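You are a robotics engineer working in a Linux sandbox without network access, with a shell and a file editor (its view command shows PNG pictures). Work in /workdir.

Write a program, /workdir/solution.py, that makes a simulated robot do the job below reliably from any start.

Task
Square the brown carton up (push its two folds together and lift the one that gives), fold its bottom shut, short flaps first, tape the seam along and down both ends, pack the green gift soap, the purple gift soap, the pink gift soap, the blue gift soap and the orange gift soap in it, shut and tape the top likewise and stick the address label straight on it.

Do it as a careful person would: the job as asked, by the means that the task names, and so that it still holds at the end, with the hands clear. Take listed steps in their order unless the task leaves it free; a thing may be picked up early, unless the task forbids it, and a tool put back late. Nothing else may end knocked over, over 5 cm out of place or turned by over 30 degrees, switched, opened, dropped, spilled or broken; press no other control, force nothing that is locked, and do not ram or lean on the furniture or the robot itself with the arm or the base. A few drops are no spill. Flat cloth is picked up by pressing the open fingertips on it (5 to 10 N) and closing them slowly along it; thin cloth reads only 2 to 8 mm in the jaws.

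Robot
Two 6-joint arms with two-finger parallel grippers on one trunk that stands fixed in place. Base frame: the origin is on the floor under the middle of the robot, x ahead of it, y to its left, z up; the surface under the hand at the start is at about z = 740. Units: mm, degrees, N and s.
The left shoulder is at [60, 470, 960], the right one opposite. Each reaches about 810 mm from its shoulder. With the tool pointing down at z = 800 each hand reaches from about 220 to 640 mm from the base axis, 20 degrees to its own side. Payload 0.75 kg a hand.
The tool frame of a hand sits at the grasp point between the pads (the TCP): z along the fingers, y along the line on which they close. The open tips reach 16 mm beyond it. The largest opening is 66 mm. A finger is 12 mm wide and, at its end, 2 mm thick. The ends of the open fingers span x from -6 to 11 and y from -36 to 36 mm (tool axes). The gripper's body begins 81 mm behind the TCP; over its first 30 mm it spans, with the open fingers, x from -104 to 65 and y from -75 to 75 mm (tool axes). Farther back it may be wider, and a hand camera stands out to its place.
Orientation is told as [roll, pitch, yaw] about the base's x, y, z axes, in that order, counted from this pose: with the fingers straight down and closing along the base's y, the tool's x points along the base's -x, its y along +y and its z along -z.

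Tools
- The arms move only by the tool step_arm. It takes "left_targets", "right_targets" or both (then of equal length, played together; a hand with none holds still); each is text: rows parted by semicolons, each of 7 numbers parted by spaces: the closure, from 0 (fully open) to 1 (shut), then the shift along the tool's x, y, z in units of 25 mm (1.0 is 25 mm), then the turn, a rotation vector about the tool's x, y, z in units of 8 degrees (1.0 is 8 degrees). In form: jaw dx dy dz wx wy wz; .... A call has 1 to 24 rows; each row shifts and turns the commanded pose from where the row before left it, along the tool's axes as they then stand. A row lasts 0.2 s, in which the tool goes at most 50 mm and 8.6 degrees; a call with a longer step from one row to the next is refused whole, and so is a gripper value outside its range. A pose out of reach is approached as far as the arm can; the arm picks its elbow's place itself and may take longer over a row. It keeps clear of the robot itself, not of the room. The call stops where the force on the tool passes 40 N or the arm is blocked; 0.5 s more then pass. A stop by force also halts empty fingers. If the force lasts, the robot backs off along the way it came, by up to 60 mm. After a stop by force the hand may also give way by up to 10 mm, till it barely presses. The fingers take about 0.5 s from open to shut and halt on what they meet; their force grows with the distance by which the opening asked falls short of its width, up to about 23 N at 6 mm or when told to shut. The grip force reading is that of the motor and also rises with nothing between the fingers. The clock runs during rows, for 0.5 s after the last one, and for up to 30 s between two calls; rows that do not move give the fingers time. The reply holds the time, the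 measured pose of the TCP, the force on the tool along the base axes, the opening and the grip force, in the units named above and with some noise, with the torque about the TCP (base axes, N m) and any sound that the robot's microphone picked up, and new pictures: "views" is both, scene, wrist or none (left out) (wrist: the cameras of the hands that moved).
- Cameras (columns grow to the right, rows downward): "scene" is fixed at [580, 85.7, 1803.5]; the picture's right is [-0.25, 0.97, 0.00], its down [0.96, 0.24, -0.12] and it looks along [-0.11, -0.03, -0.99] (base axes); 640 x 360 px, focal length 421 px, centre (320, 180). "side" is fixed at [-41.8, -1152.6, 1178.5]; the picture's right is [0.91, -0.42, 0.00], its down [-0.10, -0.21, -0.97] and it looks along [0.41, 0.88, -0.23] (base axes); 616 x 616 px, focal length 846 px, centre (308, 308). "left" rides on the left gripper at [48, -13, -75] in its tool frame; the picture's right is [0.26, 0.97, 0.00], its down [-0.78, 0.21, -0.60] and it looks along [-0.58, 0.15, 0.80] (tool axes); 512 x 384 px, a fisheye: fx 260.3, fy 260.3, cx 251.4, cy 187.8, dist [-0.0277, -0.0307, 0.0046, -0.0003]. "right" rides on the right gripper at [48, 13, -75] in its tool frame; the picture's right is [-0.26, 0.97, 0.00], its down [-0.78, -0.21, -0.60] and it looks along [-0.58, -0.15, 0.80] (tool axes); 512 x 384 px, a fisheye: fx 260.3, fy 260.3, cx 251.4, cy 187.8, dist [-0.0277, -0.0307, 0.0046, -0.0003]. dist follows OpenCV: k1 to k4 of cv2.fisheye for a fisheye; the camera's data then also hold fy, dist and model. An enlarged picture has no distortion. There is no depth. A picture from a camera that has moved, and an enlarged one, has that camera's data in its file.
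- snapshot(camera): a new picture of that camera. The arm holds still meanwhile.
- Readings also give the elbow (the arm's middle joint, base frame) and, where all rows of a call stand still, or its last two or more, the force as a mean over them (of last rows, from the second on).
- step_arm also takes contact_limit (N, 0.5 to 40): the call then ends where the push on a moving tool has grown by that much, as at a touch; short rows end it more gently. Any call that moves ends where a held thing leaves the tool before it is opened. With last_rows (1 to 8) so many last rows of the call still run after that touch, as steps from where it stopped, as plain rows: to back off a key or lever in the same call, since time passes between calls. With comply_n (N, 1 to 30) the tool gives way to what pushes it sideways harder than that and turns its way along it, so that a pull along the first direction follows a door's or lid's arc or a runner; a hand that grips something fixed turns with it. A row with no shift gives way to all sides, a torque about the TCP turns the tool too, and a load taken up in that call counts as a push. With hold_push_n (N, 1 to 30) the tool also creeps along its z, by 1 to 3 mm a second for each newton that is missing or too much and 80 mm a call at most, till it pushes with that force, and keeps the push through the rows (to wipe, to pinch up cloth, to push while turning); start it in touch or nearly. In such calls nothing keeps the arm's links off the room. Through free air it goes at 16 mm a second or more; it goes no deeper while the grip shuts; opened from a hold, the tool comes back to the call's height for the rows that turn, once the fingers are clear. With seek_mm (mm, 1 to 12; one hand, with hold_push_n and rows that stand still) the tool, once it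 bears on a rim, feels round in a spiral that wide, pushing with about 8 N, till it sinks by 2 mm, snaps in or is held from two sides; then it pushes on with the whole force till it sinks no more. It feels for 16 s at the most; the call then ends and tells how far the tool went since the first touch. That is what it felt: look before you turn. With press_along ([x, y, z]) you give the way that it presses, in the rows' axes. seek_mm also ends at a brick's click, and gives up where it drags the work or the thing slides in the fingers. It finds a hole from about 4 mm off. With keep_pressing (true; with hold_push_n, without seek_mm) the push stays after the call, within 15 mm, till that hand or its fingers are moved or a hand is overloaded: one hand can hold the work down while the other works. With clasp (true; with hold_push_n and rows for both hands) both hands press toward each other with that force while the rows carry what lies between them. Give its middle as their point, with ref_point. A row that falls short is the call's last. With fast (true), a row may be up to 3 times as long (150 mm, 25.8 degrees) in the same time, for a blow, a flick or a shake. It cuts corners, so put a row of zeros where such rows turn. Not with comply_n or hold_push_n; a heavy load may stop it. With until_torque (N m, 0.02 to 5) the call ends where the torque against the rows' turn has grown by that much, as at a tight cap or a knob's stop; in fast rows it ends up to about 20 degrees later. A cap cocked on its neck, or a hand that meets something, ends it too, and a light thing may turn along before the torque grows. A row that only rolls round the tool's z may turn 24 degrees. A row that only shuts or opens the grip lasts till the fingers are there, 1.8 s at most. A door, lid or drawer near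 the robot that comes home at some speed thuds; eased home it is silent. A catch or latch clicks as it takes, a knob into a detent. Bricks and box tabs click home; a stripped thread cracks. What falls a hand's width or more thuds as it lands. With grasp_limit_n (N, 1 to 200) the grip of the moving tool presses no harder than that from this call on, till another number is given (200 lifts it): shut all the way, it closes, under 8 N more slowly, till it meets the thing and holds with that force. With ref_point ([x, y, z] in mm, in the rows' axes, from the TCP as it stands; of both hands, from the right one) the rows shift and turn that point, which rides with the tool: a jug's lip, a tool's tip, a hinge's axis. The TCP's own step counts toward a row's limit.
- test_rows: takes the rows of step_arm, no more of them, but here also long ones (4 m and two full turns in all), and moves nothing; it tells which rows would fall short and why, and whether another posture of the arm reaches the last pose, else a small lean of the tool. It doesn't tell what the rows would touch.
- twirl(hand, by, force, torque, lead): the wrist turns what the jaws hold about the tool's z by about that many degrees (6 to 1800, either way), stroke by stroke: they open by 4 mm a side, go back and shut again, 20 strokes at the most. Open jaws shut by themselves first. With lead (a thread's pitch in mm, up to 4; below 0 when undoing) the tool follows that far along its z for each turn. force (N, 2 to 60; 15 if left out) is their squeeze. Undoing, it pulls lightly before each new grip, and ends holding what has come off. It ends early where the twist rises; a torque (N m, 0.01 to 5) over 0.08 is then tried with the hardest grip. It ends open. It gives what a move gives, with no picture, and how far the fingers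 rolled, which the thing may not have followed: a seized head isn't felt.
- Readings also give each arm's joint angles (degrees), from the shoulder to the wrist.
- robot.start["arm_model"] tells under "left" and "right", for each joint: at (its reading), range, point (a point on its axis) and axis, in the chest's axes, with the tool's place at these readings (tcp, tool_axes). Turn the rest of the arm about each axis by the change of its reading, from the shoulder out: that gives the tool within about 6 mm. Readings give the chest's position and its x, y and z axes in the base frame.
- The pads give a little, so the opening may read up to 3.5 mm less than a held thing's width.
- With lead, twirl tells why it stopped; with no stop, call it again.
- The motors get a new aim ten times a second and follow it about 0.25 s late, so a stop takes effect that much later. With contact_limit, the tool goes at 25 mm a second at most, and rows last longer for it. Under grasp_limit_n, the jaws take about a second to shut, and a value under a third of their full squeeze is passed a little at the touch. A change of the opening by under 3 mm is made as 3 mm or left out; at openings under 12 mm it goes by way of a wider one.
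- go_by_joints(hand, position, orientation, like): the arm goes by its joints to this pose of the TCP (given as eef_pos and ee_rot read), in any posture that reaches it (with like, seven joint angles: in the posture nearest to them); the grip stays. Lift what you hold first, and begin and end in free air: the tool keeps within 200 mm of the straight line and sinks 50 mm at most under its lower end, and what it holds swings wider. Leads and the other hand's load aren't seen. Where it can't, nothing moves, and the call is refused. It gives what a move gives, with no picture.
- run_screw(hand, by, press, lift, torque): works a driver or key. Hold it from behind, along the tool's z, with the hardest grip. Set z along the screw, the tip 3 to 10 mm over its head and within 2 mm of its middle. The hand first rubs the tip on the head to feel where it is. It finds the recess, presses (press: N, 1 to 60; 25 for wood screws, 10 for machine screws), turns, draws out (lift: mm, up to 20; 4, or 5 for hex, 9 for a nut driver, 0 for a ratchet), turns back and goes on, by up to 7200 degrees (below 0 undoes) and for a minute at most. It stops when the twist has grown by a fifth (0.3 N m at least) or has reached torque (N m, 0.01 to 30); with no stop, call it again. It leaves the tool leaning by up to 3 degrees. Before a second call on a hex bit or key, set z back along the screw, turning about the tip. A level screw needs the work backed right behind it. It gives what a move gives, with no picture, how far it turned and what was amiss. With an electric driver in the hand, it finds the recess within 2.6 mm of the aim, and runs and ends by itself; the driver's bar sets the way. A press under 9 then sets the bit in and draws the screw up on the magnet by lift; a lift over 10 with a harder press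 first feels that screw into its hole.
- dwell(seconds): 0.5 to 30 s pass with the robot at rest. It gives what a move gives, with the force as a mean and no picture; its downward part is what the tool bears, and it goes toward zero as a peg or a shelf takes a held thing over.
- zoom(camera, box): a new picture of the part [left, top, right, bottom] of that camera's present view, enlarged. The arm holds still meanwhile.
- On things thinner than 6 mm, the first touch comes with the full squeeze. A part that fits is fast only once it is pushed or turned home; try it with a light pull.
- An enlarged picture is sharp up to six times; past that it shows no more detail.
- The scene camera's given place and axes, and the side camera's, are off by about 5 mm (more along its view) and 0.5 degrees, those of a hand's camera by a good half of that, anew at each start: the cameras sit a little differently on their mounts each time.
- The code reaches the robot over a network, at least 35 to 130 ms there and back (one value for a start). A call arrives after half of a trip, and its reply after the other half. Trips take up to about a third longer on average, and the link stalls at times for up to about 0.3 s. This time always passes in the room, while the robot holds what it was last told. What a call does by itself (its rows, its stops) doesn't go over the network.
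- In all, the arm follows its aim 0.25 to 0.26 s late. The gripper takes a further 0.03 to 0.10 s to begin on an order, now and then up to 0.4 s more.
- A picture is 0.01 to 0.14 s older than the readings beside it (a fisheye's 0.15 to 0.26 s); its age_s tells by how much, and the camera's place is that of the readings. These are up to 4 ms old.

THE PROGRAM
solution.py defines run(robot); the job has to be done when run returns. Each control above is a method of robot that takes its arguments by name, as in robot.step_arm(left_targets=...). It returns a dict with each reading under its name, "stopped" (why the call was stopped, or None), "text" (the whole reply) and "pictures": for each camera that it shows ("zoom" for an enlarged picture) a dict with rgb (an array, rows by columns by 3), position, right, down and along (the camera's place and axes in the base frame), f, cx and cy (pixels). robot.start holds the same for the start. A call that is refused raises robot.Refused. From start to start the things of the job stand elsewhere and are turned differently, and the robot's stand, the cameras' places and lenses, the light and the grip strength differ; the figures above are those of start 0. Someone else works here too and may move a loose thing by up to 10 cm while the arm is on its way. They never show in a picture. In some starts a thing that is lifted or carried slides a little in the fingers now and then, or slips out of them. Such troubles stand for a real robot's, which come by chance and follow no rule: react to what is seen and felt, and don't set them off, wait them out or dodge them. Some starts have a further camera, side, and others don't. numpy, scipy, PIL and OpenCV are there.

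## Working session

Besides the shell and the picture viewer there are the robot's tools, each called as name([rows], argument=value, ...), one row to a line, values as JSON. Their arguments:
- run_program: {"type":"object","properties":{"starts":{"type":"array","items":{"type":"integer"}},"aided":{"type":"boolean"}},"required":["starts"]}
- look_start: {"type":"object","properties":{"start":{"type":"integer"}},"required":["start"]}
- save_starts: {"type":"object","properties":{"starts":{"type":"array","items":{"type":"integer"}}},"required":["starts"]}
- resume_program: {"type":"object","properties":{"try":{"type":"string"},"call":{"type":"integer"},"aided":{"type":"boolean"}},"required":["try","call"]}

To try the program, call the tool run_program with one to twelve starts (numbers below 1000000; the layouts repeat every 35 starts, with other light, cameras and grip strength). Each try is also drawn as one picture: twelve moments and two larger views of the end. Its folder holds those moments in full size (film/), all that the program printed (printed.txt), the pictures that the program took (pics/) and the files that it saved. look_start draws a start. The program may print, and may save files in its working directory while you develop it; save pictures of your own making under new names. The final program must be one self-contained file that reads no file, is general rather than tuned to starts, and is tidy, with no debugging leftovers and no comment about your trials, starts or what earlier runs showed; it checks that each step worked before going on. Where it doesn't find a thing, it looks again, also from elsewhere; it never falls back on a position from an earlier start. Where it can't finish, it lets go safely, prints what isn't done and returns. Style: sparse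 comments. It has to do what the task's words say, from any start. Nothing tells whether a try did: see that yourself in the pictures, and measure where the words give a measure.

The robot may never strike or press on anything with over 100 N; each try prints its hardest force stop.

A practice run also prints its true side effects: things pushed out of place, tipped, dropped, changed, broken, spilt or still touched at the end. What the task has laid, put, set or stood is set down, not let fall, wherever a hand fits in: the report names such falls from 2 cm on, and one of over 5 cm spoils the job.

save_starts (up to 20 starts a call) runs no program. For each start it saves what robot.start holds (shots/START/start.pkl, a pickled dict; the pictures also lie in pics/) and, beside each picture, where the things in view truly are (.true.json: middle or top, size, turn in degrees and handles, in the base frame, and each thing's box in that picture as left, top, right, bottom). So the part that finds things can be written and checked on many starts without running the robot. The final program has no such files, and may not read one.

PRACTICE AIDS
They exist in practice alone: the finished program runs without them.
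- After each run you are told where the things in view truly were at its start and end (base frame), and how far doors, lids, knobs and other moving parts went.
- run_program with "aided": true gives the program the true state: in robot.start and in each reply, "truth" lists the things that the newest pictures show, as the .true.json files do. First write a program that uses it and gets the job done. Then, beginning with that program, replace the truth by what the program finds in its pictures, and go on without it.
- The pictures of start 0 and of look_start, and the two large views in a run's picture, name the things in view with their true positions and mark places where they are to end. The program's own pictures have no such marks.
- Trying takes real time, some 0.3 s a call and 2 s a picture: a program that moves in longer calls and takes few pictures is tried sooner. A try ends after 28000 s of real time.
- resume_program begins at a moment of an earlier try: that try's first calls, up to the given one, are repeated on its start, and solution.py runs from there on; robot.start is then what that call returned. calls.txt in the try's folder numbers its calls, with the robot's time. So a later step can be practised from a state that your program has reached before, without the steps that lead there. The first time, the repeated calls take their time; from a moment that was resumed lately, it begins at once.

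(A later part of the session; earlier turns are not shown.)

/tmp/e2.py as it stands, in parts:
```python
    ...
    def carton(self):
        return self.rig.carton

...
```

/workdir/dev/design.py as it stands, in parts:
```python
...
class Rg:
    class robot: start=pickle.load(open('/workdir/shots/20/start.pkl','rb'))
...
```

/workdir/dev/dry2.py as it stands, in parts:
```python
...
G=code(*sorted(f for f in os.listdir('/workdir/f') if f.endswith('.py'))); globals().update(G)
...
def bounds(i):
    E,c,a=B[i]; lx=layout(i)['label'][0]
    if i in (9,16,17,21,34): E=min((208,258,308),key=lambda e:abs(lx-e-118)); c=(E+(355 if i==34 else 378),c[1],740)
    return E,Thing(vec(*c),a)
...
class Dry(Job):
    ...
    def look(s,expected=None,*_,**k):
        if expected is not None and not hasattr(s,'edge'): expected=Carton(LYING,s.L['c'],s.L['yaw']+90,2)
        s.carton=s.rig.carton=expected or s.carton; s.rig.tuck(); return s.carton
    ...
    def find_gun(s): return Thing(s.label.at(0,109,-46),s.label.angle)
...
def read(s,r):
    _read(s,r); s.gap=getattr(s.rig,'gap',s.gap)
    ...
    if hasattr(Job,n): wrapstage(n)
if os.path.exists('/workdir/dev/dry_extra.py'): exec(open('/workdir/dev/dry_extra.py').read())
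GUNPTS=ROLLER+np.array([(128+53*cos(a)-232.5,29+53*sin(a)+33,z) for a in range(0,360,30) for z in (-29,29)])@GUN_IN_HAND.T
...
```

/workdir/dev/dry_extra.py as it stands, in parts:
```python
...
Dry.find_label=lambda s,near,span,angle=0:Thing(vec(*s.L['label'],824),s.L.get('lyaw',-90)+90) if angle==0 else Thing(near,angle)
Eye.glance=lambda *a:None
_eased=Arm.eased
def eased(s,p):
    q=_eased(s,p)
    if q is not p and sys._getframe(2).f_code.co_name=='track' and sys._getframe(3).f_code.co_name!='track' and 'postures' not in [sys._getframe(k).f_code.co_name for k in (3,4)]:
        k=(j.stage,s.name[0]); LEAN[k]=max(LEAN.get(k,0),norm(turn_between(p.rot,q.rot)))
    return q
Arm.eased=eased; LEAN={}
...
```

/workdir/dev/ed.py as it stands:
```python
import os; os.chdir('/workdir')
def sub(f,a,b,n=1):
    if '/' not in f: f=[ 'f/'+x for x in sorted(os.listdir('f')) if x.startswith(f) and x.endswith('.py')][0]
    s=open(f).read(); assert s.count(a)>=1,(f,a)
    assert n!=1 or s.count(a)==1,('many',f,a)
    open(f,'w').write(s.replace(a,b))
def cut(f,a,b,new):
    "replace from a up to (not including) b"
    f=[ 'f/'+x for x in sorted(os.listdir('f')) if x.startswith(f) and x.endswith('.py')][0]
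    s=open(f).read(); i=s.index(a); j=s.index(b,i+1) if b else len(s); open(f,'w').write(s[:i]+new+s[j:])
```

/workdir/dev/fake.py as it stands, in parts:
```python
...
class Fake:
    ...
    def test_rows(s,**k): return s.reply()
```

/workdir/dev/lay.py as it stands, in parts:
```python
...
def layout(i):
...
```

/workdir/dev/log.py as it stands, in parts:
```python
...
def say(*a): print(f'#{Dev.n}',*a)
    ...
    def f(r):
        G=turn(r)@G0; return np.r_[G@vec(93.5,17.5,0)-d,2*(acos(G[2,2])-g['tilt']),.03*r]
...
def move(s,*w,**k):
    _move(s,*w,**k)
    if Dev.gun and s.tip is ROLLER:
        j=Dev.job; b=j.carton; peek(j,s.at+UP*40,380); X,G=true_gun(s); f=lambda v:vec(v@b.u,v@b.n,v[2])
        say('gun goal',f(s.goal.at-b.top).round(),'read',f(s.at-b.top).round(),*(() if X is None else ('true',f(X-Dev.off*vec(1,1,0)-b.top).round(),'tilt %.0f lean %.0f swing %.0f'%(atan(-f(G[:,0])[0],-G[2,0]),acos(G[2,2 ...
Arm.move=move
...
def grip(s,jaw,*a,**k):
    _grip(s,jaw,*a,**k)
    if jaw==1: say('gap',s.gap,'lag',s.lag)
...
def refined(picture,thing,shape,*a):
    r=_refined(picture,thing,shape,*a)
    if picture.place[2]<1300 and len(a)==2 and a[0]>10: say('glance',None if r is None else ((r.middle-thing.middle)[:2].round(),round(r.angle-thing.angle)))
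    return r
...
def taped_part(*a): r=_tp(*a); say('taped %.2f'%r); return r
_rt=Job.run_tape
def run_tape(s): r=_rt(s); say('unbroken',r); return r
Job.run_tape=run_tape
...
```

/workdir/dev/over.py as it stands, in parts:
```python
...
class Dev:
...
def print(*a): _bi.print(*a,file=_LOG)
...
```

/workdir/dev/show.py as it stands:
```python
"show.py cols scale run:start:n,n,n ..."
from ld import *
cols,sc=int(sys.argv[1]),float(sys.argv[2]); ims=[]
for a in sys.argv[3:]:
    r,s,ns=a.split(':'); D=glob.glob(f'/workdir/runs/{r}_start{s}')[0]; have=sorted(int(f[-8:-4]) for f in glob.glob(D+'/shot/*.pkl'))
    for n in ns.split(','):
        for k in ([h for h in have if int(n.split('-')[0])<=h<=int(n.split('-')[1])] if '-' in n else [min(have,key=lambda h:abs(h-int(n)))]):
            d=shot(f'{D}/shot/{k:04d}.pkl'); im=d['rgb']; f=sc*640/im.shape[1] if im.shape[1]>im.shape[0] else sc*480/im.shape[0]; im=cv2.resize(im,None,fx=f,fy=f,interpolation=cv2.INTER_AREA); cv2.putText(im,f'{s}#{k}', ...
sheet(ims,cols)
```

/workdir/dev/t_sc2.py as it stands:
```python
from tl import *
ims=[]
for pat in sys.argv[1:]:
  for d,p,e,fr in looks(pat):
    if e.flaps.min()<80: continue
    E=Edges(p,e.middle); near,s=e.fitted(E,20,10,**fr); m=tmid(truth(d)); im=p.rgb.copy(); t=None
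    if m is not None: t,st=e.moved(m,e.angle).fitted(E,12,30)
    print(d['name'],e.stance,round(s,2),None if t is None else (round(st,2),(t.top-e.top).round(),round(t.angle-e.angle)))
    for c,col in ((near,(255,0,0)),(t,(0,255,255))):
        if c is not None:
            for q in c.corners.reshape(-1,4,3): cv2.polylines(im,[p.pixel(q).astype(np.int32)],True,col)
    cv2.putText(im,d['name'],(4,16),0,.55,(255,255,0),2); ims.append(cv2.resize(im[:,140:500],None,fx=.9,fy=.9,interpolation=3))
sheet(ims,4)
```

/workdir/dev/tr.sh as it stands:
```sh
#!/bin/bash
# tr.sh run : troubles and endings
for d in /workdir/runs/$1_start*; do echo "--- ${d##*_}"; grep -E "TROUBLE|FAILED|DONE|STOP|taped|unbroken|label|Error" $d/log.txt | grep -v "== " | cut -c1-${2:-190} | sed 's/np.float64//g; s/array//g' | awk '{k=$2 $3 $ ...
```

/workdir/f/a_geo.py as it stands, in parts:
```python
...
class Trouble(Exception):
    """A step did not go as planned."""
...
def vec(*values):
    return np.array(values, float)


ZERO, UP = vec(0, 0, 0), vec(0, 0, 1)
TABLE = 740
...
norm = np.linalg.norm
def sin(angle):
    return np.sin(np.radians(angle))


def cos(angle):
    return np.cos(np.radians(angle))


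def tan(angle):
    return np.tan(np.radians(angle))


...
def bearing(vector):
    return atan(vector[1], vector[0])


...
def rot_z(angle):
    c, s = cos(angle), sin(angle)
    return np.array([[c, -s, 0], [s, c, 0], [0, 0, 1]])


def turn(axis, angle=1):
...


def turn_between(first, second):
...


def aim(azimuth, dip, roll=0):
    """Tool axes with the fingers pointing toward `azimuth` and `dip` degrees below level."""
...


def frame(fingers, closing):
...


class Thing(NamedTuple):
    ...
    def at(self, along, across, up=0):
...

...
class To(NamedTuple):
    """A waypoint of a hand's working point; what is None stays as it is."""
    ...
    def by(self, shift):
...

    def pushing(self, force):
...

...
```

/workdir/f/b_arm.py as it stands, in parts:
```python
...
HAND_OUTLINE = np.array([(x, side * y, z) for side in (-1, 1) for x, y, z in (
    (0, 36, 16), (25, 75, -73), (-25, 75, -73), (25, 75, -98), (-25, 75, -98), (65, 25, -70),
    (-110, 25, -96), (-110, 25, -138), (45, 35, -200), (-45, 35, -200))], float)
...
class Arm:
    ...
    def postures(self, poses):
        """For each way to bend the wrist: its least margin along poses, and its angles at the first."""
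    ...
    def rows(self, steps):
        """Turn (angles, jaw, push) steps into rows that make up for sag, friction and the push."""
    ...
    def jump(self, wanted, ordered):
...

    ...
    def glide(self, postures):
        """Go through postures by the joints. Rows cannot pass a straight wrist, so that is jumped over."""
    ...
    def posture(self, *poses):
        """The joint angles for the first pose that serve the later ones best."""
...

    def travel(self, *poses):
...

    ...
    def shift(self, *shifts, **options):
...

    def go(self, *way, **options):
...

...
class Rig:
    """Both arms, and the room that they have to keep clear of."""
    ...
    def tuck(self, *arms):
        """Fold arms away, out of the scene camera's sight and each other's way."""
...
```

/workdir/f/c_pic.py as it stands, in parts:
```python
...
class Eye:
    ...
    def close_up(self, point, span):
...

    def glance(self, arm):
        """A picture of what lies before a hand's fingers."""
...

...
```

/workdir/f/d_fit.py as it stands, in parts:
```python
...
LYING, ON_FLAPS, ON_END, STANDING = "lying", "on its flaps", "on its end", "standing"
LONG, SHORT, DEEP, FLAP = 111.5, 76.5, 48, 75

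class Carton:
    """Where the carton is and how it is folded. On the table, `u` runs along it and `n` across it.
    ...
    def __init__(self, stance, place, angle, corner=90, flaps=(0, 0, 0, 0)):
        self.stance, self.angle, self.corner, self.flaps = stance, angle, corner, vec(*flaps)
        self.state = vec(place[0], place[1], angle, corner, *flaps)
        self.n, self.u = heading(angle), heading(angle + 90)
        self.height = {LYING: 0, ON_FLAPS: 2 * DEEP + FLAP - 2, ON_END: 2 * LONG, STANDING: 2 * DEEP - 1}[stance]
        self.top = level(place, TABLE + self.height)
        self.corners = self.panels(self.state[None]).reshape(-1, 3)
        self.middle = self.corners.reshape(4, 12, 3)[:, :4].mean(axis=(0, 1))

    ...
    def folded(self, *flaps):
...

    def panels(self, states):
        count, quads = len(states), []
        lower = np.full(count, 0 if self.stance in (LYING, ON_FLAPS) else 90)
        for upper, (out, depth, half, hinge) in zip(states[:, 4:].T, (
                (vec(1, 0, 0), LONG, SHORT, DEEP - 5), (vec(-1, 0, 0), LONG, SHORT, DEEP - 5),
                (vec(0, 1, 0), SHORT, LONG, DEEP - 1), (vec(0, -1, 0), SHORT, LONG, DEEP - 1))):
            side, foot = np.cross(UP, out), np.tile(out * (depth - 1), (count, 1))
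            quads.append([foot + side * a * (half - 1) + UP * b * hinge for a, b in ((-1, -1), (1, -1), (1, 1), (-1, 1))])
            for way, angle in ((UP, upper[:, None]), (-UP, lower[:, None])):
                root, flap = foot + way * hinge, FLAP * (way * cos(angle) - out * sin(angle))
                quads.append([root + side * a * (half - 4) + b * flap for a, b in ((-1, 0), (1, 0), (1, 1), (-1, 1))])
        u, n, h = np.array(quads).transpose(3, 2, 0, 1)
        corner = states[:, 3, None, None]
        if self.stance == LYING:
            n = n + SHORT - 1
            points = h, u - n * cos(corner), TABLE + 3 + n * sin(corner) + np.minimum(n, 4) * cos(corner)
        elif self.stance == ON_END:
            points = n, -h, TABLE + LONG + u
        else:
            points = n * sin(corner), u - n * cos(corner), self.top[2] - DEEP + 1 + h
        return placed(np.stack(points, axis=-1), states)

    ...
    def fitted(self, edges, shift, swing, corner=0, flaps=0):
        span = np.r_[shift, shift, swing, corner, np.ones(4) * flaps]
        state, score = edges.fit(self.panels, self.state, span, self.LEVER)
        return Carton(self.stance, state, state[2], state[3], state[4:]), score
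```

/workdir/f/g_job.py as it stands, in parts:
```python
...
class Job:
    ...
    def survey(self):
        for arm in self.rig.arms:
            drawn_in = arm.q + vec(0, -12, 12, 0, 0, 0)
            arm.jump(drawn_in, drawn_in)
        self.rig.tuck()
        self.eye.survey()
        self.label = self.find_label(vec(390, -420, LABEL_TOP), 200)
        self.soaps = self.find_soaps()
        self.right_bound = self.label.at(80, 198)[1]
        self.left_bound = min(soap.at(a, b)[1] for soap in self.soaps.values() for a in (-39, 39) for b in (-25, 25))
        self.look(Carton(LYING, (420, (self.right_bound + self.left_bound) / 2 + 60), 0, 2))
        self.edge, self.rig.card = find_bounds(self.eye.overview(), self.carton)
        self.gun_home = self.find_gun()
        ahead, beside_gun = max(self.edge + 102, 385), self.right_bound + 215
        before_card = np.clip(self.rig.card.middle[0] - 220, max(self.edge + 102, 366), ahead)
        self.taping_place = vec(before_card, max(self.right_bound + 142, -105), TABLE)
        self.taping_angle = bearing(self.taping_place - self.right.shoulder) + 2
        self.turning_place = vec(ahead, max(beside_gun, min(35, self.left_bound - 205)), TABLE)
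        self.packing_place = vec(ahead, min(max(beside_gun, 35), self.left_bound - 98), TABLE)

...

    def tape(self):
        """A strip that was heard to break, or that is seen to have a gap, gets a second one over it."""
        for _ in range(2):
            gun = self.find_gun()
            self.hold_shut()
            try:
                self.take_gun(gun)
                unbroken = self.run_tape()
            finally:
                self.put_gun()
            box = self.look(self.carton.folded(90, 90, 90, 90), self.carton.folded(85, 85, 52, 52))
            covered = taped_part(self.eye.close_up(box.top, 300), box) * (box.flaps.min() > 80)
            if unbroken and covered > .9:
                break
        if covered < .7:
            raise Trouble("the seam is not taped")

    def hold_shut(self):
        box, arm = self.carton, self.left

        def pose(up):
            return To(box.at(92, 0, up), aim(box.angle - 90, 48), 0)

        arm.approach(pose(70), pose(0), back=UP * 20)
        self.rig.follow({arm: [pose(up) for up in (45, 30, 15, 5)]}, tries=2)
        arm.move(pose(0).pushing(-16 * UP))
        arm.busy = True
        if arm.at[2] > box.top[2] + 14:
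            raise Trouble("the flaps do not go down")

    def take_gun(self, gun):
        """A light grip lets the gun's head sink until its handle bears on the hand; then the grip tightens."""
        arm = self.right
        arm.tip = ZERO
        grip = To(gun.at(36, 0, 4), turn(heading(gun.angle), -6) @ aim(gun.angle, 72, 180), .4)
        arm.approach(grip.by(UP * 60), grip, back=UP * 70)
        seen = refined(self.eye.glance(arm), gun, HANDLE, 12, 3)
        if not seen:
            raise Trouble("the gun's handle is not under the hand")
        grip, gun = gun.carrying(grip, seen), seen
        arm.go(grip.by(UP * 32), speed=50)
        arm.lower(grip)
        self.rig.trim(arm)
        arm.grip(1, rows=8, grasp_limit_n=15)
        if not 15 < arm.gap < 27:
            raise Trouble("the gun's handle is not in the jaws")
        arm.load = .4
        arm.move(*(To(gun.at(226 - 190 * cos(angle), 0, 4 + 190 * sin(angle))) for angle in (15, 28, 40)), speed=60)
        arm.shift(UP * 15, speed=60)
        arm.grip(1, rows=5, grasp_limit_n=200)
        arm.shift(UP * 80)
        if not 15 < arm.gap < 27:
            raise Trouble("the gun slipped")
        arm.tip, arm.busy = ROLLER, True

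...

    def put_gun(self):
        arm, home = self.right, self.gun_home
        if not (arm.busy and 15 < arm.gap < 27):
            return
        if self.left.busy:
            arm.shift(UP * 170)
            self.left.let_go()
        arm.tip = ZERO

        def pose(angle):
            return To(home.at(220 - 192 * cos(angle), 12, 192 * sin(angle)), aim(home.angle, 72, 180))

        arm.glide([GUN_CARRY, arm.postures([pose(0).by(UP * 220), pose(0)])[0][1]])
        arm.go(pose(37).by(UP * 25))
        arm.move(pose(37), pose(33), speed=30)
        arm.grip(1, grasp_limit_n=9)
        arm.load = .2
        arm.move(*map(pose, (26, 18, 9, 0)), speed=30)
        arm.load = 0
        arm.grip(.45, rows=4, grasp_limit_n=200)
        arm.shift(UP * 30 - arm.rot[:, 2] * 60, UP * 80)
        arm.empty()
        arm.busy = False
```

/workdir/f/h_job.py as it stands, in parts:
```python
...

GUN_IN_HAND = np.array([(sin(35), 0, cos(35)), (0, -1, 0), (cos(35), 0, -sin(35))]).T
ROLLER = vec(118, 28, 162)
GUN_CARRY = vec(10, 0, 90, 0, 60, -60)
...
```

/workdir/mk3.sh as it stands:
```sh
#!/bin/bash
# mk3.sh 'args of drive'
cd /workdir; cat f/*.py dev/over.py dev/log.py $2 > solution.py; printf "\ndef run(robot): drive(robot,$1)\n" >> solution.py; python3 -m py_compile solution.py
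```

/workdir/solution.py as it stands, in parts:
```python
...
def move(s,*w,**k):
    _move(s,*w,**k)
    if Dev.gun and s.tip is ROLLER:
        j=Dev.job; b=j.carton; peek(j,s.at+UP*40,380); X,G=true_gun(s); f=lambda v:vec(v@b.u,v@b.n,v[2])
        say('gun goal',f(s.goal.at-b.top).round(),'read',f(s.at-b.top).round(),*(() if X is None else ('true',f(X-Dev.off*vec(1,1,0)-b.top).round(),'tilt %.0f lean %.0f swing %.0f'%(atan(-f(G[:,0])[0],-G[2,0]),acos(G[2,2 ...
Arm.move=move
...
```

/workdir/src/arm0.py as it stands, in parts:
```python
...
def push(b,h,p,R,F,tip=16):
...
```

View /workdir/v/a.png

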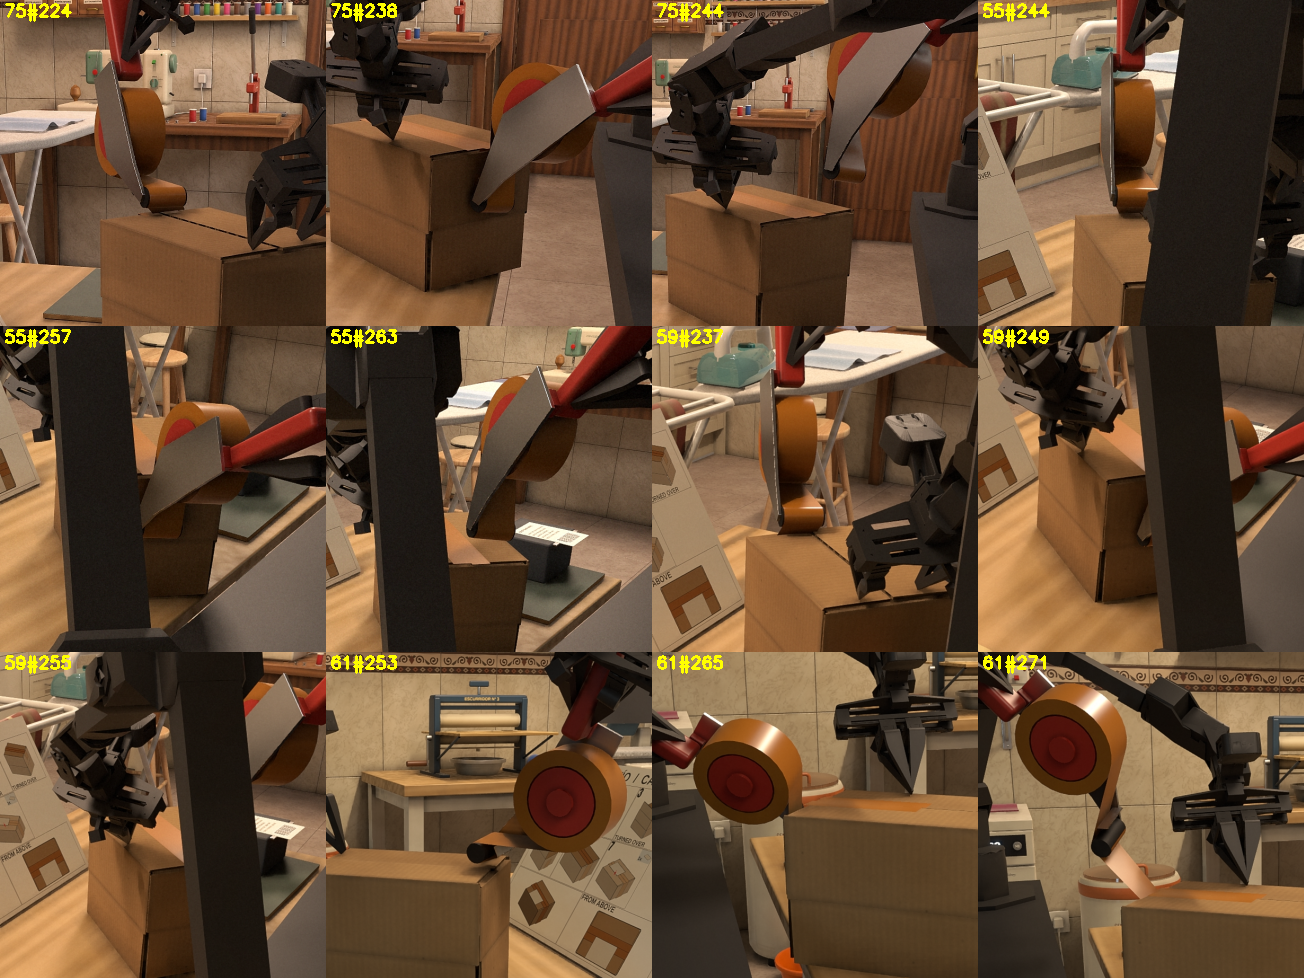

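```bash
cd /workdir && for r in 109 110; do echo "-- $r"; grep -E "gun goal|heard" runs/${r}_start20/log.txt | cut -c1-170 | sed 's/NOTE heard://; s/\. / /g; s/\.\]/]/g; s/gun goal//; s/  */ /g' | tail -32; done; diff <(sed -n '/def run_tape/,/def put_gun/p' runs/110_start20/solution.py) /dev/null | tail -42 | cut -c1-170
```

```text
-- 109
#226 [-138 -0 -40] read [-139 -2 -46] true [-140 12 -36] tilt -51 cock 14 yaw -12
#229 rip, rip
#231 [-100 0 26] read [-99 -1 25] true [-101 7 31] tilt -29 cock 13 yaw -5
#232 rip
#233 [-98 0 15] read [-112 -13 5] true [-105 -3 17] tilt -27 cock 12 yaw -6
#234 rip, rip
#235 [35 -0 15] read [33 -8 8] true [45 2 17] tilt -2 cock 12 yaw 0
#242 snap, rip
#243 [95 0 14] read [120 -16 -5] true [131 -4 -0] tilt 23 cock 11 yaw 5
#245 [134 -0 10] read [137 -2 8] true [149 11 10] tilt 43 cock 14 yaw 9
#247 [134 -0 -18] read [135 0 -21] true [147 12 -20] tilt 54 cock 14 yaw 10
#249 [125 -0 -18] read [116 3 -17] true [131 15 -19] tilt 53 cock 13 yaw 10
#251 [125 -0 -57] read [115 2 -55] true [130 15 -56] tilt 54 cock 13 yaw 10
#253 [134 0 -18] read [136 -1 -20] true [152 13 -23] tilt 52 cock 14 yaw 11
#255 [125 -0 -18] read [116 1 -17] true [131 14 -22] tilt 61 cock 13 yaw 10
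#257 [125 -0 -57] read [116 1 -56] true [131 14 -61] tilt 61 cock 13 yaw 10
#259 [134 0 -18] read [136 -0 -22] true [149 12 -25] tilt 61 cock 14 yaw 12
#261 [125 0 -18] read [114 3 -13] true [129 14 -17] tilt 54 cock 13 yaw 9
#263 [125 -0 -57] read [113 3 -53] true [130 17 -57] tilt 53 cock 13 yaw 10
#265 [134 0 -18] read [137 1 -20] true [153 14 -23] tilt 52 cock 14 yaw 11
#267 [125 0 -18] read [110 3 -13] true [130 17 -21] tilt 52 cock 13 yaw 9
#269 [125 -0 -57] read [109 5 -51] true [129 19 -58] tilt 52 cock 14 yaw 10
#271 [134 0 -18] read [139 -0 -21] true [161 12 -28] tilt 49 cock 14 yaw 11
#273 [125 -0 -57] read [110 5 -50] true [132 18 -54] tilt 39 cock 14 yaw 9
#275 [150 0 -57] read [152 1 -57] true [175 13 -61] tilt 37 cock 14 yaw 9
#277 [150 0 73] read [152 1 73] true [165 0 70] tilt 39 cock 10 yaw 5
#278 snap
-- 110
#228 rip, rip, rip
#229 [-124 -0 8] read [-121 0 13] true [-118 -2 14] tilt -52 lean 19 swing 2
#231 [-100 -0 26] read [-98 5 28] true [-99 0 29] tilt -28 lean 1 swing 1
#233 [-96 -0 15] read [-107 -7 8] true [-100 -13 14] tilt -27 lean -1 swing 1
#234 rip
#235 [-40 -0 15] read [-47 -5 9] true [-38 -18 14] tilt -12 lean -0 swing 7
#236 rip
#237 [ 0 -0 15] read [-6 -6 10] true [ 1 -17 15] tilt -5 lean -1 swing 16
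#238 rip
#239 [35 0 15] read [31 -4 11] true [38 -7 15] tilt -1 lean -0 swing 16
#241 [35 -0 15] read [38 -3 10] true [49 -6 15] tilt -2 lean 0 swing -1
#242 rip
#248 rip
#249 [90 0 14] read [98 -4 12] true [105 -8 14] tilt 26 lean 0 swing -2
#251 [134 -0 10] read [139 -2 5] true [146 -8 -1] tilt 43 lean 9 swing -4
#253 [134 0 -18] read [136 -1 -23] true [142 -4 -32] tilt 53 lean 20 swing -4
#255 [125 0 -18] read [119 1 -20] true [128 -3 -33] tilt 53 lean 20 swing -6
#257 [125 0 -57] read [119 -0 -59] true [128 -3 -71] tilt 53 lean 20 swing -6
#259 [134 0 -18] read [138 -1 -23] true [147 -5 -36] tilt 52 lean 20 swing -5
#261 [125 -0 -18] read [118 3 -16] true [128 -1 -27] tilt 52 lean 15 swing -5
#263 [125 0 -57] read [118 2 -58] true [128 -3 -70] tilt 52 lean 15 swing -6
#265 [134 -0 -18] read [137 -1 -25] true [147 -6 -36] tilt 51 lean 14 swing -5
#267 [125 0 -18] read [118 2 -16] true [128 -5 -27] tilt 52 lean 9 swing -5
#269 [125 0 -57] read [118 2 -56] true [128 -5 -68] tilt 52 lean 8 swing -5
#271 [134 0 -18] read [137 0 -21] true [148 -6 -32] tilt 50 lean 9 swing -3
#272 rip
#273 [125 0 -18] read [117 4 -14] true [126 -1 -25] tilt 51 lean 6 swing -3
#275 [125 0 -57] read [117 6 -51] true [128 -2 -62] tilt 51 lean 5 swing -4
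#276 snap
#277 [125 0 -57] read [115 3 -52] true [128 -4 -62] tilt 40 lean 3 swing -4
#279 [150 0 -57] read [154 -1 -61] true [167 -9 -69] tilt 38 lean 2 swing -4
#281 [150 0 73] read [155 -1 69] true [167 -8 60] tilt 36 lean 8 swing 2
< 
<         def pose(along, up, tilt, push=ZERO, lean=12, swing=0):
<             down, back = -UP * cos(tilt) - u * sin(tilt), -u * cos(tilt) + UP * sin(tilt)
<             rot = rot_z(swing) @ turn(u, -lean) @ np.column_stack([down, back, np.cross(down, back)]) @ GUN_IN_HAND.T
<             return To(box.at(along, 0, up), rot, 1, push)
< 
<         start = pose(-160, 60, -20)
<         _, q = arm.postures([start, pose(-128, -52, -45), pose(0, 12, 0), pose(125, -55, 55)])[0]
<         arm.glide([GUN_CARRY, q])
<         arm.go(pose(-145, -10, -35), pose(-138, -40, -52, ZERO, 22))
<         arm.move(*(pose(-124, up, -52, 4 * u, 22) for up in (-40, 8)), speed=20)
<         arm.move(pose(-121, 22, -46, 3 * u, 15),
<                  pose(-113, 27, -38, 1.5 * u, 10), pose(-100, 26, -30, ZERO, 4), speed=20)
<         arm.move(pose(-96, 15, -28, -5 * UP, 4), To(), speed=20)
<         arm.move(pose(-40, 15, -12, -5 * UP, 4), speed=30)
<         arm.move(pose(0, 15, -5, -5 * UP, 4, 12), speed=30)
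<         arm.move(pose(35, 15, 0, -5 * UP, 4, 20), speed=30)
<         arm.move(pose(35, 15, 0, -5 * UP, 4, 0), speed=30)
<         other.move(To(push=ZERO), To(box.at(105, 20, 45)), To(jaw=1))
<         brace = self.brace()
<         other.glide([other.posture(brace.by(u * 40 + n * 12 + UP * 45), brace)])
<         other.go(brace.by(UP * 20))
<         other.move(brace.pushing(-14 * UP), speed=30)
<         arm.move(pose(90, 14, 28, -5 * UP, 4), speed=30)
<         arm.move(pose(112, 14, 38, -2 * UP, 5), pose(134, 10, 45, ZERO, 12), speed=20)
<         arm.move(pose(134, -18, 55, ZERO, 22), speed=20)
<         for L,S in ((22,0),(16,0),(10,0),(5,0)):
<             say('TRY',L,S)
<             self.rig.sounds=[]
<             arm.move(pose(125, -18, 55, -4 * u, L, S), speed=20)
<             arm.move(pose(125, -57, 55, -4 * u, L, S), speed=20)
<             if 'rip' in self.rig.sounds: break
<             arm.move(pose(134, -50, 55, ZERO, L, S), pose(134, -18, 55, ZERO, L, S), speed=20)
<         arm.move(pose(125, -57, 42, -4 * u, L, S), speed=20, spin=15)
<         arm.shift(u * 25, speed=30)
<         arm.shift(UP * 130)
<         self.rig.move({other: [brace.by(UP * 40).pushing(ZERO), brace.by(UP * 130 + u * 60 + n * 40)],
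<                        arm: [pose(0, 90, 0)]})
<         other.busy = False
< Job.run_tape=run_tape
< 
< def run(robot): drive(robot,resume=('107',5),last=5)
```

```bash
cd /workdir/dev && cat > /tmp/D.py <<'E'
import sys; sys.path.insert(0,'/workdir/dev'); sys.argv=['x']
src=open('/workdir/dev/dry2.py').read().split("V='-v'")[0]; exec(src)
o=[]
for i in range(35):
    r=Fake(i,G); j=Dry(r); j.L=layout(i); G['find_bounds']=lambda *a:bounds(i); r.watch=lambda *a:0; r.both=lambda:0
    j.survey(); o.append((round(norm((j.taping_place-j.right.shoulder)[:2])),i,int(j.taping_place[0]),int(j.taping_place[1]),int(j.edge),int(j.right_bound)))
print(*sorted(o))
E
python3 /tmp/D.py
```

```text
(476, 15, 366, -105, 208, -278) (476, 27, 366, -105, 208, -323) (476, 29, 366, -105, 208, -283) (480, 1, 372, -105, 208, -318) (489, 10, 385, -105, 258, -330) (489, 12, 385, -105, 258, -301) (489, 13, 385, -105, 258, -300) (495, 20, 385, -96, 258, -238) (495, 34, 385, -96, 258, -238) (499, 2, 385, -91, 258, -233) (499, 30, 366, -75, 208, -217) (500, 18, 384, -89, 208, -231) (506, 6, 410, -105, 308, -279) (506, 28, 410, -105, 308, -333) (510, 32, 366, -61, 208, -203) (515, 24, 380, -66, 208, -208) (520, 9, 410, -86, 308, -228) (521, 21, 385, -62, 258, -204) (521, 25, 366, -48, 208, -190) (523, 0, 410, -81, 308, -223) (526, 3, 385, -56, 258, -198) (526, 5, 410, -77, 308, -219) (533, 16, 366, -34, 208, -176) (535, 23, 385, -44, 258, -186) (537, 8, 385, -43, 258, -185) (538, 4, 385, -41, 258, -183) (546, 31, 385, -31, 258, -173) (549, 22, 410, -47, 308, -189) (552, 14, 410, -42, 308, -184) (552, 17, 385, -24, 258, -166) (553, 11, 410, -41, 308, -183) (567, 7, 385, -5, 258, -147) (575, 26, 385, 4, 258, -137) (597, 19, 410, 13, 308, -128) (610, 33, 410, 29, 308, -113)
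```

```bash
cd /workdir && cat > /tmp/e3.py <<'E'
import sys; sys.path.insert(0,'/workdir/dev')
from ed import *
cut('g_','    def tape(self):','    def hold_shut(','''    def tape(self):
        """What one strip has left bare gets another strip over it."""
        ends = set()
        for _ in range(3):
            gun = self.find_gun()
            self.hold_shut()
            try:
                self.take_gun(gun)
                self.run_tape(ends)
            finally:
                self.put_gun()
            box = self.look(self.carton.folded(90, 90, 90, 90))
            if len(ends) == 2 and taped_part(self.eye.close_up(box.top, 300), box) > .93:
                return
        raise Trouble("the tape does not cover the seam and its ends")

''')
sub('g_','gun.at(36, 0, 4), turn','gun.at(44, 0, -7), turn')
sub('g_','grip.by(UP * 60), grip, back=UP * 70)\n        seen = refined(self.eye.glance(arm), gun','grip.by(UP * 70), grip, back=UP * 70)\n        seen = refined(self.eye.glance(arm), gun')
sub('g_','arm.go(grip.by(UP * 32), speed=50)','arm.go(grip.by(UP * 43), speed=50)')
sub('g_','rows=8, grasp_limit_n=15','rows=8, grasp_limit_n=12')
sub('g_','To(gun.at(226 - 190 * cos(angle), 0, 4 + 190 * sin(angle))) for angle in (15, 28, 40)','To(gun.at(226 - 182 * cos(angle), 0, 182 * sin(angle) - 7)) for angle in (12, 24, 36)')
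sub('g_','To(home.at(220 - 192 * cos(angle), 12, 192 * sin(angle))','To(home.at(220 - 180 * cos(angle), 12, 182 * sin(angle) - 8)')
sub('g_','arm.go(pose(37).by(UP * 25))\n        arm.move(pose(37), pose(33), speed=30)','arm.go(pose(31).by(UP * 25))\n        arm.move(pose(31), pose(27), speed=30)')
sub('g_','(26, 18, 9, 0)','(21, 14, 7, 0)')
sub('h_','''GUN_IN_HAND = np.array([(sin(35), 0, cos(35)), (0, -1, 0), (cos(35), 0, -sin(35))]).T
ROLLER = vec(118, 28, 162)''','''GUN_IN_HAND = frame(vec(cos(41.5), 0, -sin(41.5)), vec(0, -1, 0))
ROLLER = vec(133, 37, 132)''')
cut('g_','    def run_tape(','    def put_gun(','''    def run_tape(self, ends):
        """Up one end, along the seam and down the other end; `ends` gathers those on which tape was heard to unroll.

        The roller has to lie flat, so the gun is brought into reach by turning it in the plane that it rolls on.
        It is kept off the upright, where the hand has no give.
        """
        box, arm, other, sounds = self.carton, self.right, self.left, self.rig.sounds
        u, n, far = box.u, box.n, norm((box.top - arm.shoulder)[:2]) - 500
        slant = np.clip(far / 4, 0, 23)

        def pose(at, tilt, push, lean, swing):
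            down, back = -UP * cos(tilt) - u * sin(tilt), -u * cos(tilt) + UP * sin(tilt)
            rot = rot_z(swing) @ turn(u, -lean) @ np.column_stack([down, back, np.cross(down, back)])
            return To(at, rot @ GUN_IN_HAND.T, 1, push)

        def on_end(along, up, tilt, push=0, rock=0):
            across = 0 if along > 0 else -(up + 18) * tan(slant) * .7
            return pose(box.at(along, across, up), tilt, push * u, slant, rock)

        def on_top(along, up, tilt, push=0):
            return pose(box.at(along, 0, up), tilt, -push * UP, np.clip(far / 20, 1, 5), np.clip(far / 130, 0, .7) * tilt)

        def bear(place, guess, way):
            """The measure for `place` at which the roller truly bears the push."""
            measure = guess
            for _ in range(3):
                arm.move(place(measure), To(), speed=25, spin=20)
                measure = np.clip(measure - arm.lag @ way, guess - 13, guess + 13)
            return measure

        def heard(sound, *way):
            sounds.clear()
            arm.move(*way, speed=20, spin=12)
            return sound in sounds

        def roll_on_end(side, tilt, first, last):
            for rock in (2, -3, 7):
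                arm.move(*(on_end(side * 140, up, tilt, 0, side * rock) for up in (last, first)[rock == 2:]), speed=50)
                wall = bear(lambda along: on_end(along, first, tilt, -side * 4.5, side * rock), side * 120, u)
                if heard("rip", on_end(wall, last, tilt, -side * 4.5, side * rock)) or side in ends:
                    ends.add(side)
                    break
            return wall

        _, q = arm.postures([on_top(-160, 60, -20), on_end(-128, -40, -52), on_top(0, 15, 0), on_end(125, -55, 55)])[0]
        arm.glide([GUN_CARRY, q])
        arm.go(on_end(-150, -10, -35), on_end(-140, -42, -51))
        wall = roll_on_end(-1, -51, -42, 2)
        arm.move(on_end(wall - 4, 12, -50, 2), on_end(-124, 28, -46), on_top(-112, 30, -36), on_top(-100, 24, -26),
                 speed=20, spin=12)
        top = bear(lambda up: on_top(-96, up, -24, 5), 11, UP)
        arm.move(on_top(-40, top, -20, 5), on_top(30, top, -18, 5), speed=30)
        other.move(To(push=ZERO), To(box.at(105, 20, 45)), To(jaw=1))
        brace = self.brace()
        other.glide([other.posture(brace.by(u * 40 + n * 12 + UP * 45), brace)])
        other.go(brace.by(UP * 20))
        other.move(brace.pushing(-18 * UP), speed=30)
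        arm.move(on_top(30, 13, 0, 4), spin=20)
        top = bear(lambda up: on_top(30, up, 18, 5), 11, UP)
        arm.move(on_top(90, top, 26, 5), on_top(106, top, 30, 4), on_top(122, 16, 36), on_top(138, 14, 44), speed=25)
        wall = roll_on_end(1, 56, -14, -56)
        for tilt in (44, 39, 34):
            if heard("snap", on_end(wall, -56, tilt, -4)):
                break
        arm.shift(u * 30, speed=30)
        arm.shift(UP * 130)
        self.rig.move({other: [brace.by(UP * 40).pushing(ZERO), brace.by(UP * 130 + u * 60 + n * 40)],
                       arm: [on_top(0, 90, 0)]})
        other.busy = False

''')
sub('g_','arm.move(pose(0).pushing(-16 * UP))','arm.move(pose(0).pushing(-18 * UP))')
sub('g_','''        before_card = np.clip(self.rig.card.middle[0] - 220, max(self.edge + 102, 366), ahead)
        self.taping_place = vec(before_card, max(self.right_bound + 142, -105), TABLE)
        self.taping_angle = bearing(self.taping_place - self.right.shoulder) + 2''','''        before_card = np.clip(min(self.rig.card.middle[0] - 220, 190 - self.right_bound), max(self.edge + 98, 366), ahead)
        self.taping_place = vec(before_card, max(self.right_bound + 137, -105), TABLE)
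        self.taping_angle = bearing(self.taping_place - self.right.shoulder)''')
sub('g_','190 - self.right_bound','215 - self.right_bound')
sub('d_','''                root, flap = foot + way * hinge, FLAP * (way * cos(angle) - out * sin(angle))
''','''                bare = FLAP - TAPE / 2 * (self.taped and half == LONG)
                root, flap = foot + way * hinge, bare * (way * cos(angle) - out * sin(angle))
''')
sub('d_','bare = FLAP - TAPE / 2 * (self.taped and half == LONG)','bare = FLAP - TAPE / 2 * (self.taped and half == LONG and way is UP)')
sub('d_','LONG, SHORT, DEEP, FLAP = 111.5, 76.5, 48, 75','LONG, SHORT, DEEP, FLAP, TAPE = 111.5, 76.5, 48, 75, 48')
sub('d_','''        self.n, self.u = heading''','''        self.taped = all(self.flaps == 90)
        self.n, self.u = heading''')
sub('d_','np.ones(4) * flaps]','np.ones(4) * flaps * (not self.taped)]')
sub('d_','''        return Carton(self.stance, state, state[2], state[3], state[4:]), score''','''        return Carton(self.stance, state, state[2], state[3], state[4:].round()), score''')
sub('dev/log.py','''def run_tape(s): r=_rt(s); say('unbroken',r); return r''','''def run_tape(s,ends): _rt(s,ends); say('ends',ends)''')
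sub('dev/log.py',"""f(s.at-b.top).round(),*(() if X is None else ('true',f(X-Dev.off*vec(1,1,0)-b.top).round(),""","""f(s.at-b.top).round(),'F%.0f'%norm(s.row.push),*(() if X is None else ('true',f(X-Dev.off*vec(1,1,0)-b.top).round(),'tool',((X-Dev.off*vec(1,1,0)-s.at)@s.rot).round(),""")
sub('dev/dry_extra.py','Eye.glance=lambda *a:None\n','''Eye.glance=lambda *a:None
class _S(list):
    def __contains__(s,x): return True
_ri=Rig.__init__
def _i(s,r): _ri(s,r); s.sounds=_S()
Rig.__init__=_i
''')
E
python3 /tmp/e3.py; sed -i 's/unbroken/ends/' dev/tr.sh; cd dev; python3 dry2.py 7 19 33 29 32 2>&1 | cut -c1-300; python3 t_sc2.py '111_start75' '111_start59' '111_start61' 2>&1 | cut -c1-100 | awk '{printf "%s %s; ", $1, ($2=="standing"?$3:$5)}'
```

```text
7 t940 run_tape.r:deck-11 lay_label.r:deck-7 | | near lift_fold16 fold_short_21 splay11 hold_short_23 fold_top25 lay_label12 
19 t949  | | near lift_fold16 fold_short_19 splay12 hold_short_23 fold_top25 lay_label6 
33 t952  | | near lift_fold17 fold_short_17 splay18 hold_short_23 fold_top25 lay_label6 
29 t981 pin.l:deck-16 lift_fold.l:deck-20 run_tape.r:card5 take_label.r:deck-13 lay_label.r:deck-16 | | near lift_fold15 fold_short_25 splay10 hold_short_23 fold_top25 lay_label10 
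32 t971 pin.l:deck-5 lift_fold.l:deck-4 run_tape.r:card-30 take_label.r:deck-12 lay_label.r:deck-11 | | near lift_fold15 fold_short_21 splay10 hold_short_23 fold_top25 lay_label11 
111:75:256 0.41; 111:75:328 0.4; 111:75:400 0.39; 111:75:470 0.4; 111:75:540 0.38; 111:75:612 0.4; 111:75:685 0.39; 111:75:756 0.39; 111:59:266 0.4; 111:59:336 0.39; 111:59:410 0.42; 111:59:478 0.42; 111:61:284 0.42; 111:61:354 0.44; 111:61:359 0.45; 111:61:429 0.46; 111:61:498 0.46; 111:61:868 0.44; 111:61:938 0.49; 111:61:964 0.49; 
```

```bash
cd /workdir && python3 - <<'E'
import sys; sys.path.insert(0,'/workdir/dev')
from ed import *
sub('g_','min(self.rig.card.middle[0] - 220, 215 - self.right_bound), max(self.edge + 98, 366)','self.rig.card.middle[0] - 220, max(self.edge + 102, 366)')
E
sed -n 3,22p runs/111_start64/log.txt | cut -c1-200; grep -h "felt" runs/111_start*/log.txt | awk '{printf "%s %s; ", $3,$NF}'; python3 dev/show.py 3 .7 111:64:60-130
```

```text
#44 look lying [425  -8   1   2   0   0   0   0] moved [  5 -21   1]  w? b[? ? ? ?] t[? ? ? ?]
#46 zero [-1.2 -0.1  0.   1.2  1.5  1. ] [ 0.2 -0.1 -0.   0.9 -1.4  2.7] bounds 212 -279 185 Thing(middle=array([574. , -82.7, 740. ]), angle=np.float64(8.0)) n 9
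#46 == 1 square the carton t83 real99
#65 look lying [433  22   8   2   0   0   0   0] moved [2 1 0] true-est [-1.8 -5.9 -1.1] w? b[? 0 0 0] t[? 0 ? 0]
#71 felt left [338.7 -14.2 762.5]
#72 NOTE left hand out of reach, approached as far as the arm can: row 6 (row 6: the arm would meet the robot's body; short by 6.0 mm and 0.0 degrees)
#73 NOTE left hand out of reach, approached as far as the arm can: row 1 (row 1: the arm would meet the robot's body; short by 12.0 mm and 1.0 degrees)
#74 NOTE left hand out of reach, approached as far as the arm can: row 1 (row 1: the arm would meet the robot's body; short by 4.0 mm and 1.0 degrees)
#77 TROUBLE the finger missed the ledge ['square:1048', 'g:1695', 'pin:1093'] l[325. -11. 765.] gap0.0 r[ 256. -704. 1163.] gap0.0
#79 w? b[0 0 0 0] t[? 0 0 0]
#80 NOTE left hand out of reach, approached as far as the arm can: row 2 (row 2: the arm would meet the robot's body; short by 11.0 mm and 1.0 degrees)
#84 look lying [433  22   8   2   1   0   0   4] moved [0 0 0] true-est [-1.9 -6.  -1.1] w? b[0 0 0 0] t[? 0 0 ?]
#92 felt left [337.8 -14.2 751.3]
#93 NOTE left hand out of reach, approached as far as the arm can: row 5 (row 5: the arm would meet the robot's body; short by 3.0 mm and 0.0 degrees)
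#94 NOTE left hand out of reach, approached as far as the arm can: row 2 (row 2: the arm would meet the robot's body; short by 4.0 mm and 0.0 degrees)
#98 TROUBLE the finger missed the ledge ['square:1048', 'g:1695', 'pin:1093'] l[330. -14. 751.] gap0.0 r[ 256. -704. 1163.] gap0.0
#100 w? b[0 0 -0 0] t[? 0 0 0]
#101 NOTE left hand out of reach, approached as far as the arm can: row 2 (row 2: the arm would meet the robot's body; short by 11.0 mm and 1.0 degrees)
#103 NOTE left hand out of reach, approached as far as the arm can: row 1 (row 1: the arm would meet the robot's body; short by 12.0 mm and 1.0 degrees)
#107 look lying [432  23   8   3   2   0   0   1] moved [-2  1  0] true-est [-1.7 -5.6 -2.2] w? b[0 0 -0 0] t[? 0 0 ?]
left 753.6]; right 744.4]; left ]; right 741.9]; left 751.1]; right 740.7]; right 916.1]; left 753.3]; right 742.8]; left 762.5]; left 751.3]; left ]; left 754.1]; right 743.5]; 
```

View /workdir/v/a.png

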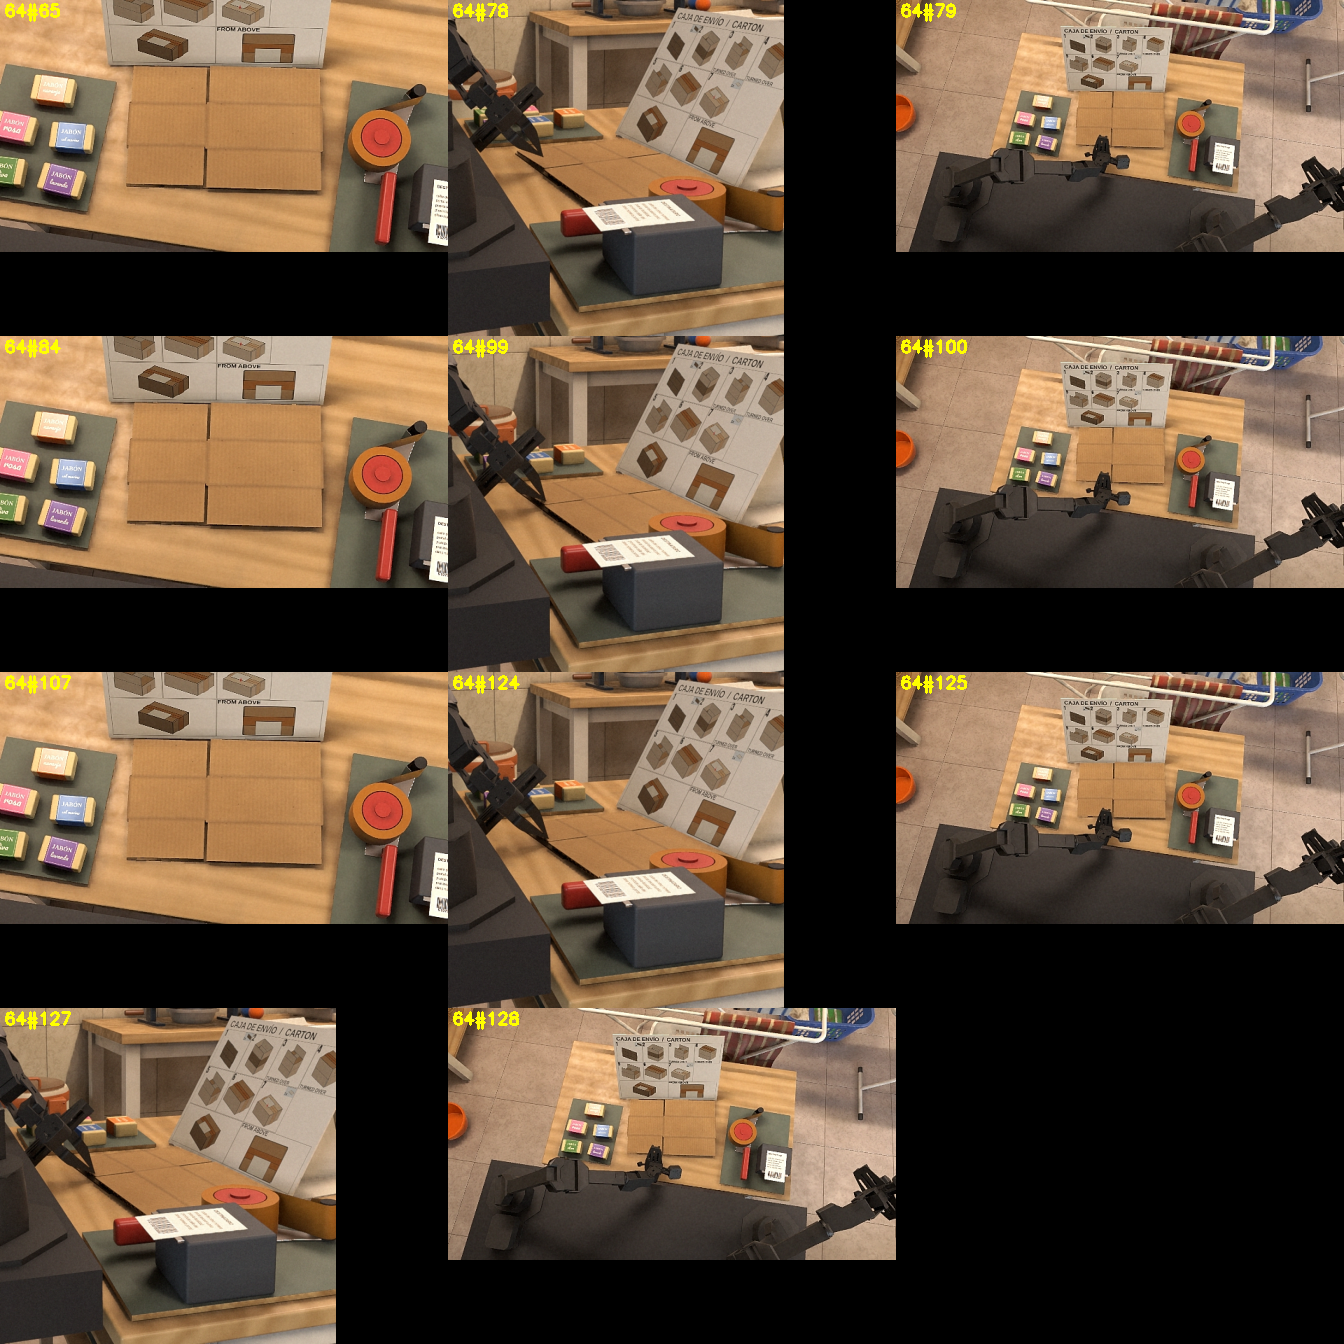

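```bash
cd /workdir && cat > dev/probe.py <<'E'

import re
def drive(robot):
    job=Job(robot); rig=job.rig
    for arm in rig.arms:
        d=arm.q+vec(0,-12,12,0,0,0); arm.jump(d,d)
    rig.tuck()
    def probe(arm,pose,tag):
        a=arm.goal; way=[pose.by(vec(110,0,60)),pose.by(vec(110,0,0)),pose.by(vec(-70,0,0))]; rows=[]
        for b in way:
            p,q=(w.at-w.rot@arm.tip for w in (a,b)); rows.append(' '.join(f'{v:.4f}' for v in (1,*a.rot.T@(q-p)/25,*turn_between(a.rot,b.rot)/8))); a=b
        t=robot.test_rows(**{arm.name+'_targets':';'.join(rows)})['text']
        m=re.findall(r'row (\d)[^;]*body; short by ([\d.]+)',t); o=(np.vstack([HAND_OUTLINE])-arm.tip)@pose.rot.T+pose.at; low=o[o[:,2]<839]
        lim=pose.at[0]-70+float(m[-1][1]) if m else None
        print(tag,'limit',lim,'model',None if not len(low) or lim is None else round(low[:,0].min()-pose.at[0]+lim),'' if m and len(m)==1 else t[:160])
    arm=job.left; arm.travel(To(vec(430,0,900),aim(-20,47,90),1))
    for az,dip in ((0,47),(-15,47),(-30,47),(-45,47),(-60,47),(-15,42),(-15,55),(-30,55),(-15,63)):
        probe(arm,To(vec(320,0,746),aim(az,dip,90)),f'pin {az} {dip}')
    probe(arm,To(vec(320,0,746),aim(-15,47,-90)),'pin flipped')
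    rig.tuck(); arm=job.right; arm.tip=ZERO; arm.travel(To(vec(400,-450,960),frame(aim(75,14)[:,2],UP),1))
    for az,dip in ((75,14),(90,14),(60,14),(75,25)):
        probe(arm,To(vec(270,-450,826),frame(aim(az,dip)[:,2],UP)),f'label {az} {dip}')
    for az,dip in ((35,14),(50,14),(65,14),(35,22)):
        probe(arm,To(vec(330,-120,849),frame(aim(az,dip)[:,2],UP)),f'lay {az} {dip}')
E
./mk3.sh "" dev/probe.py
```

```text
(no output)
```

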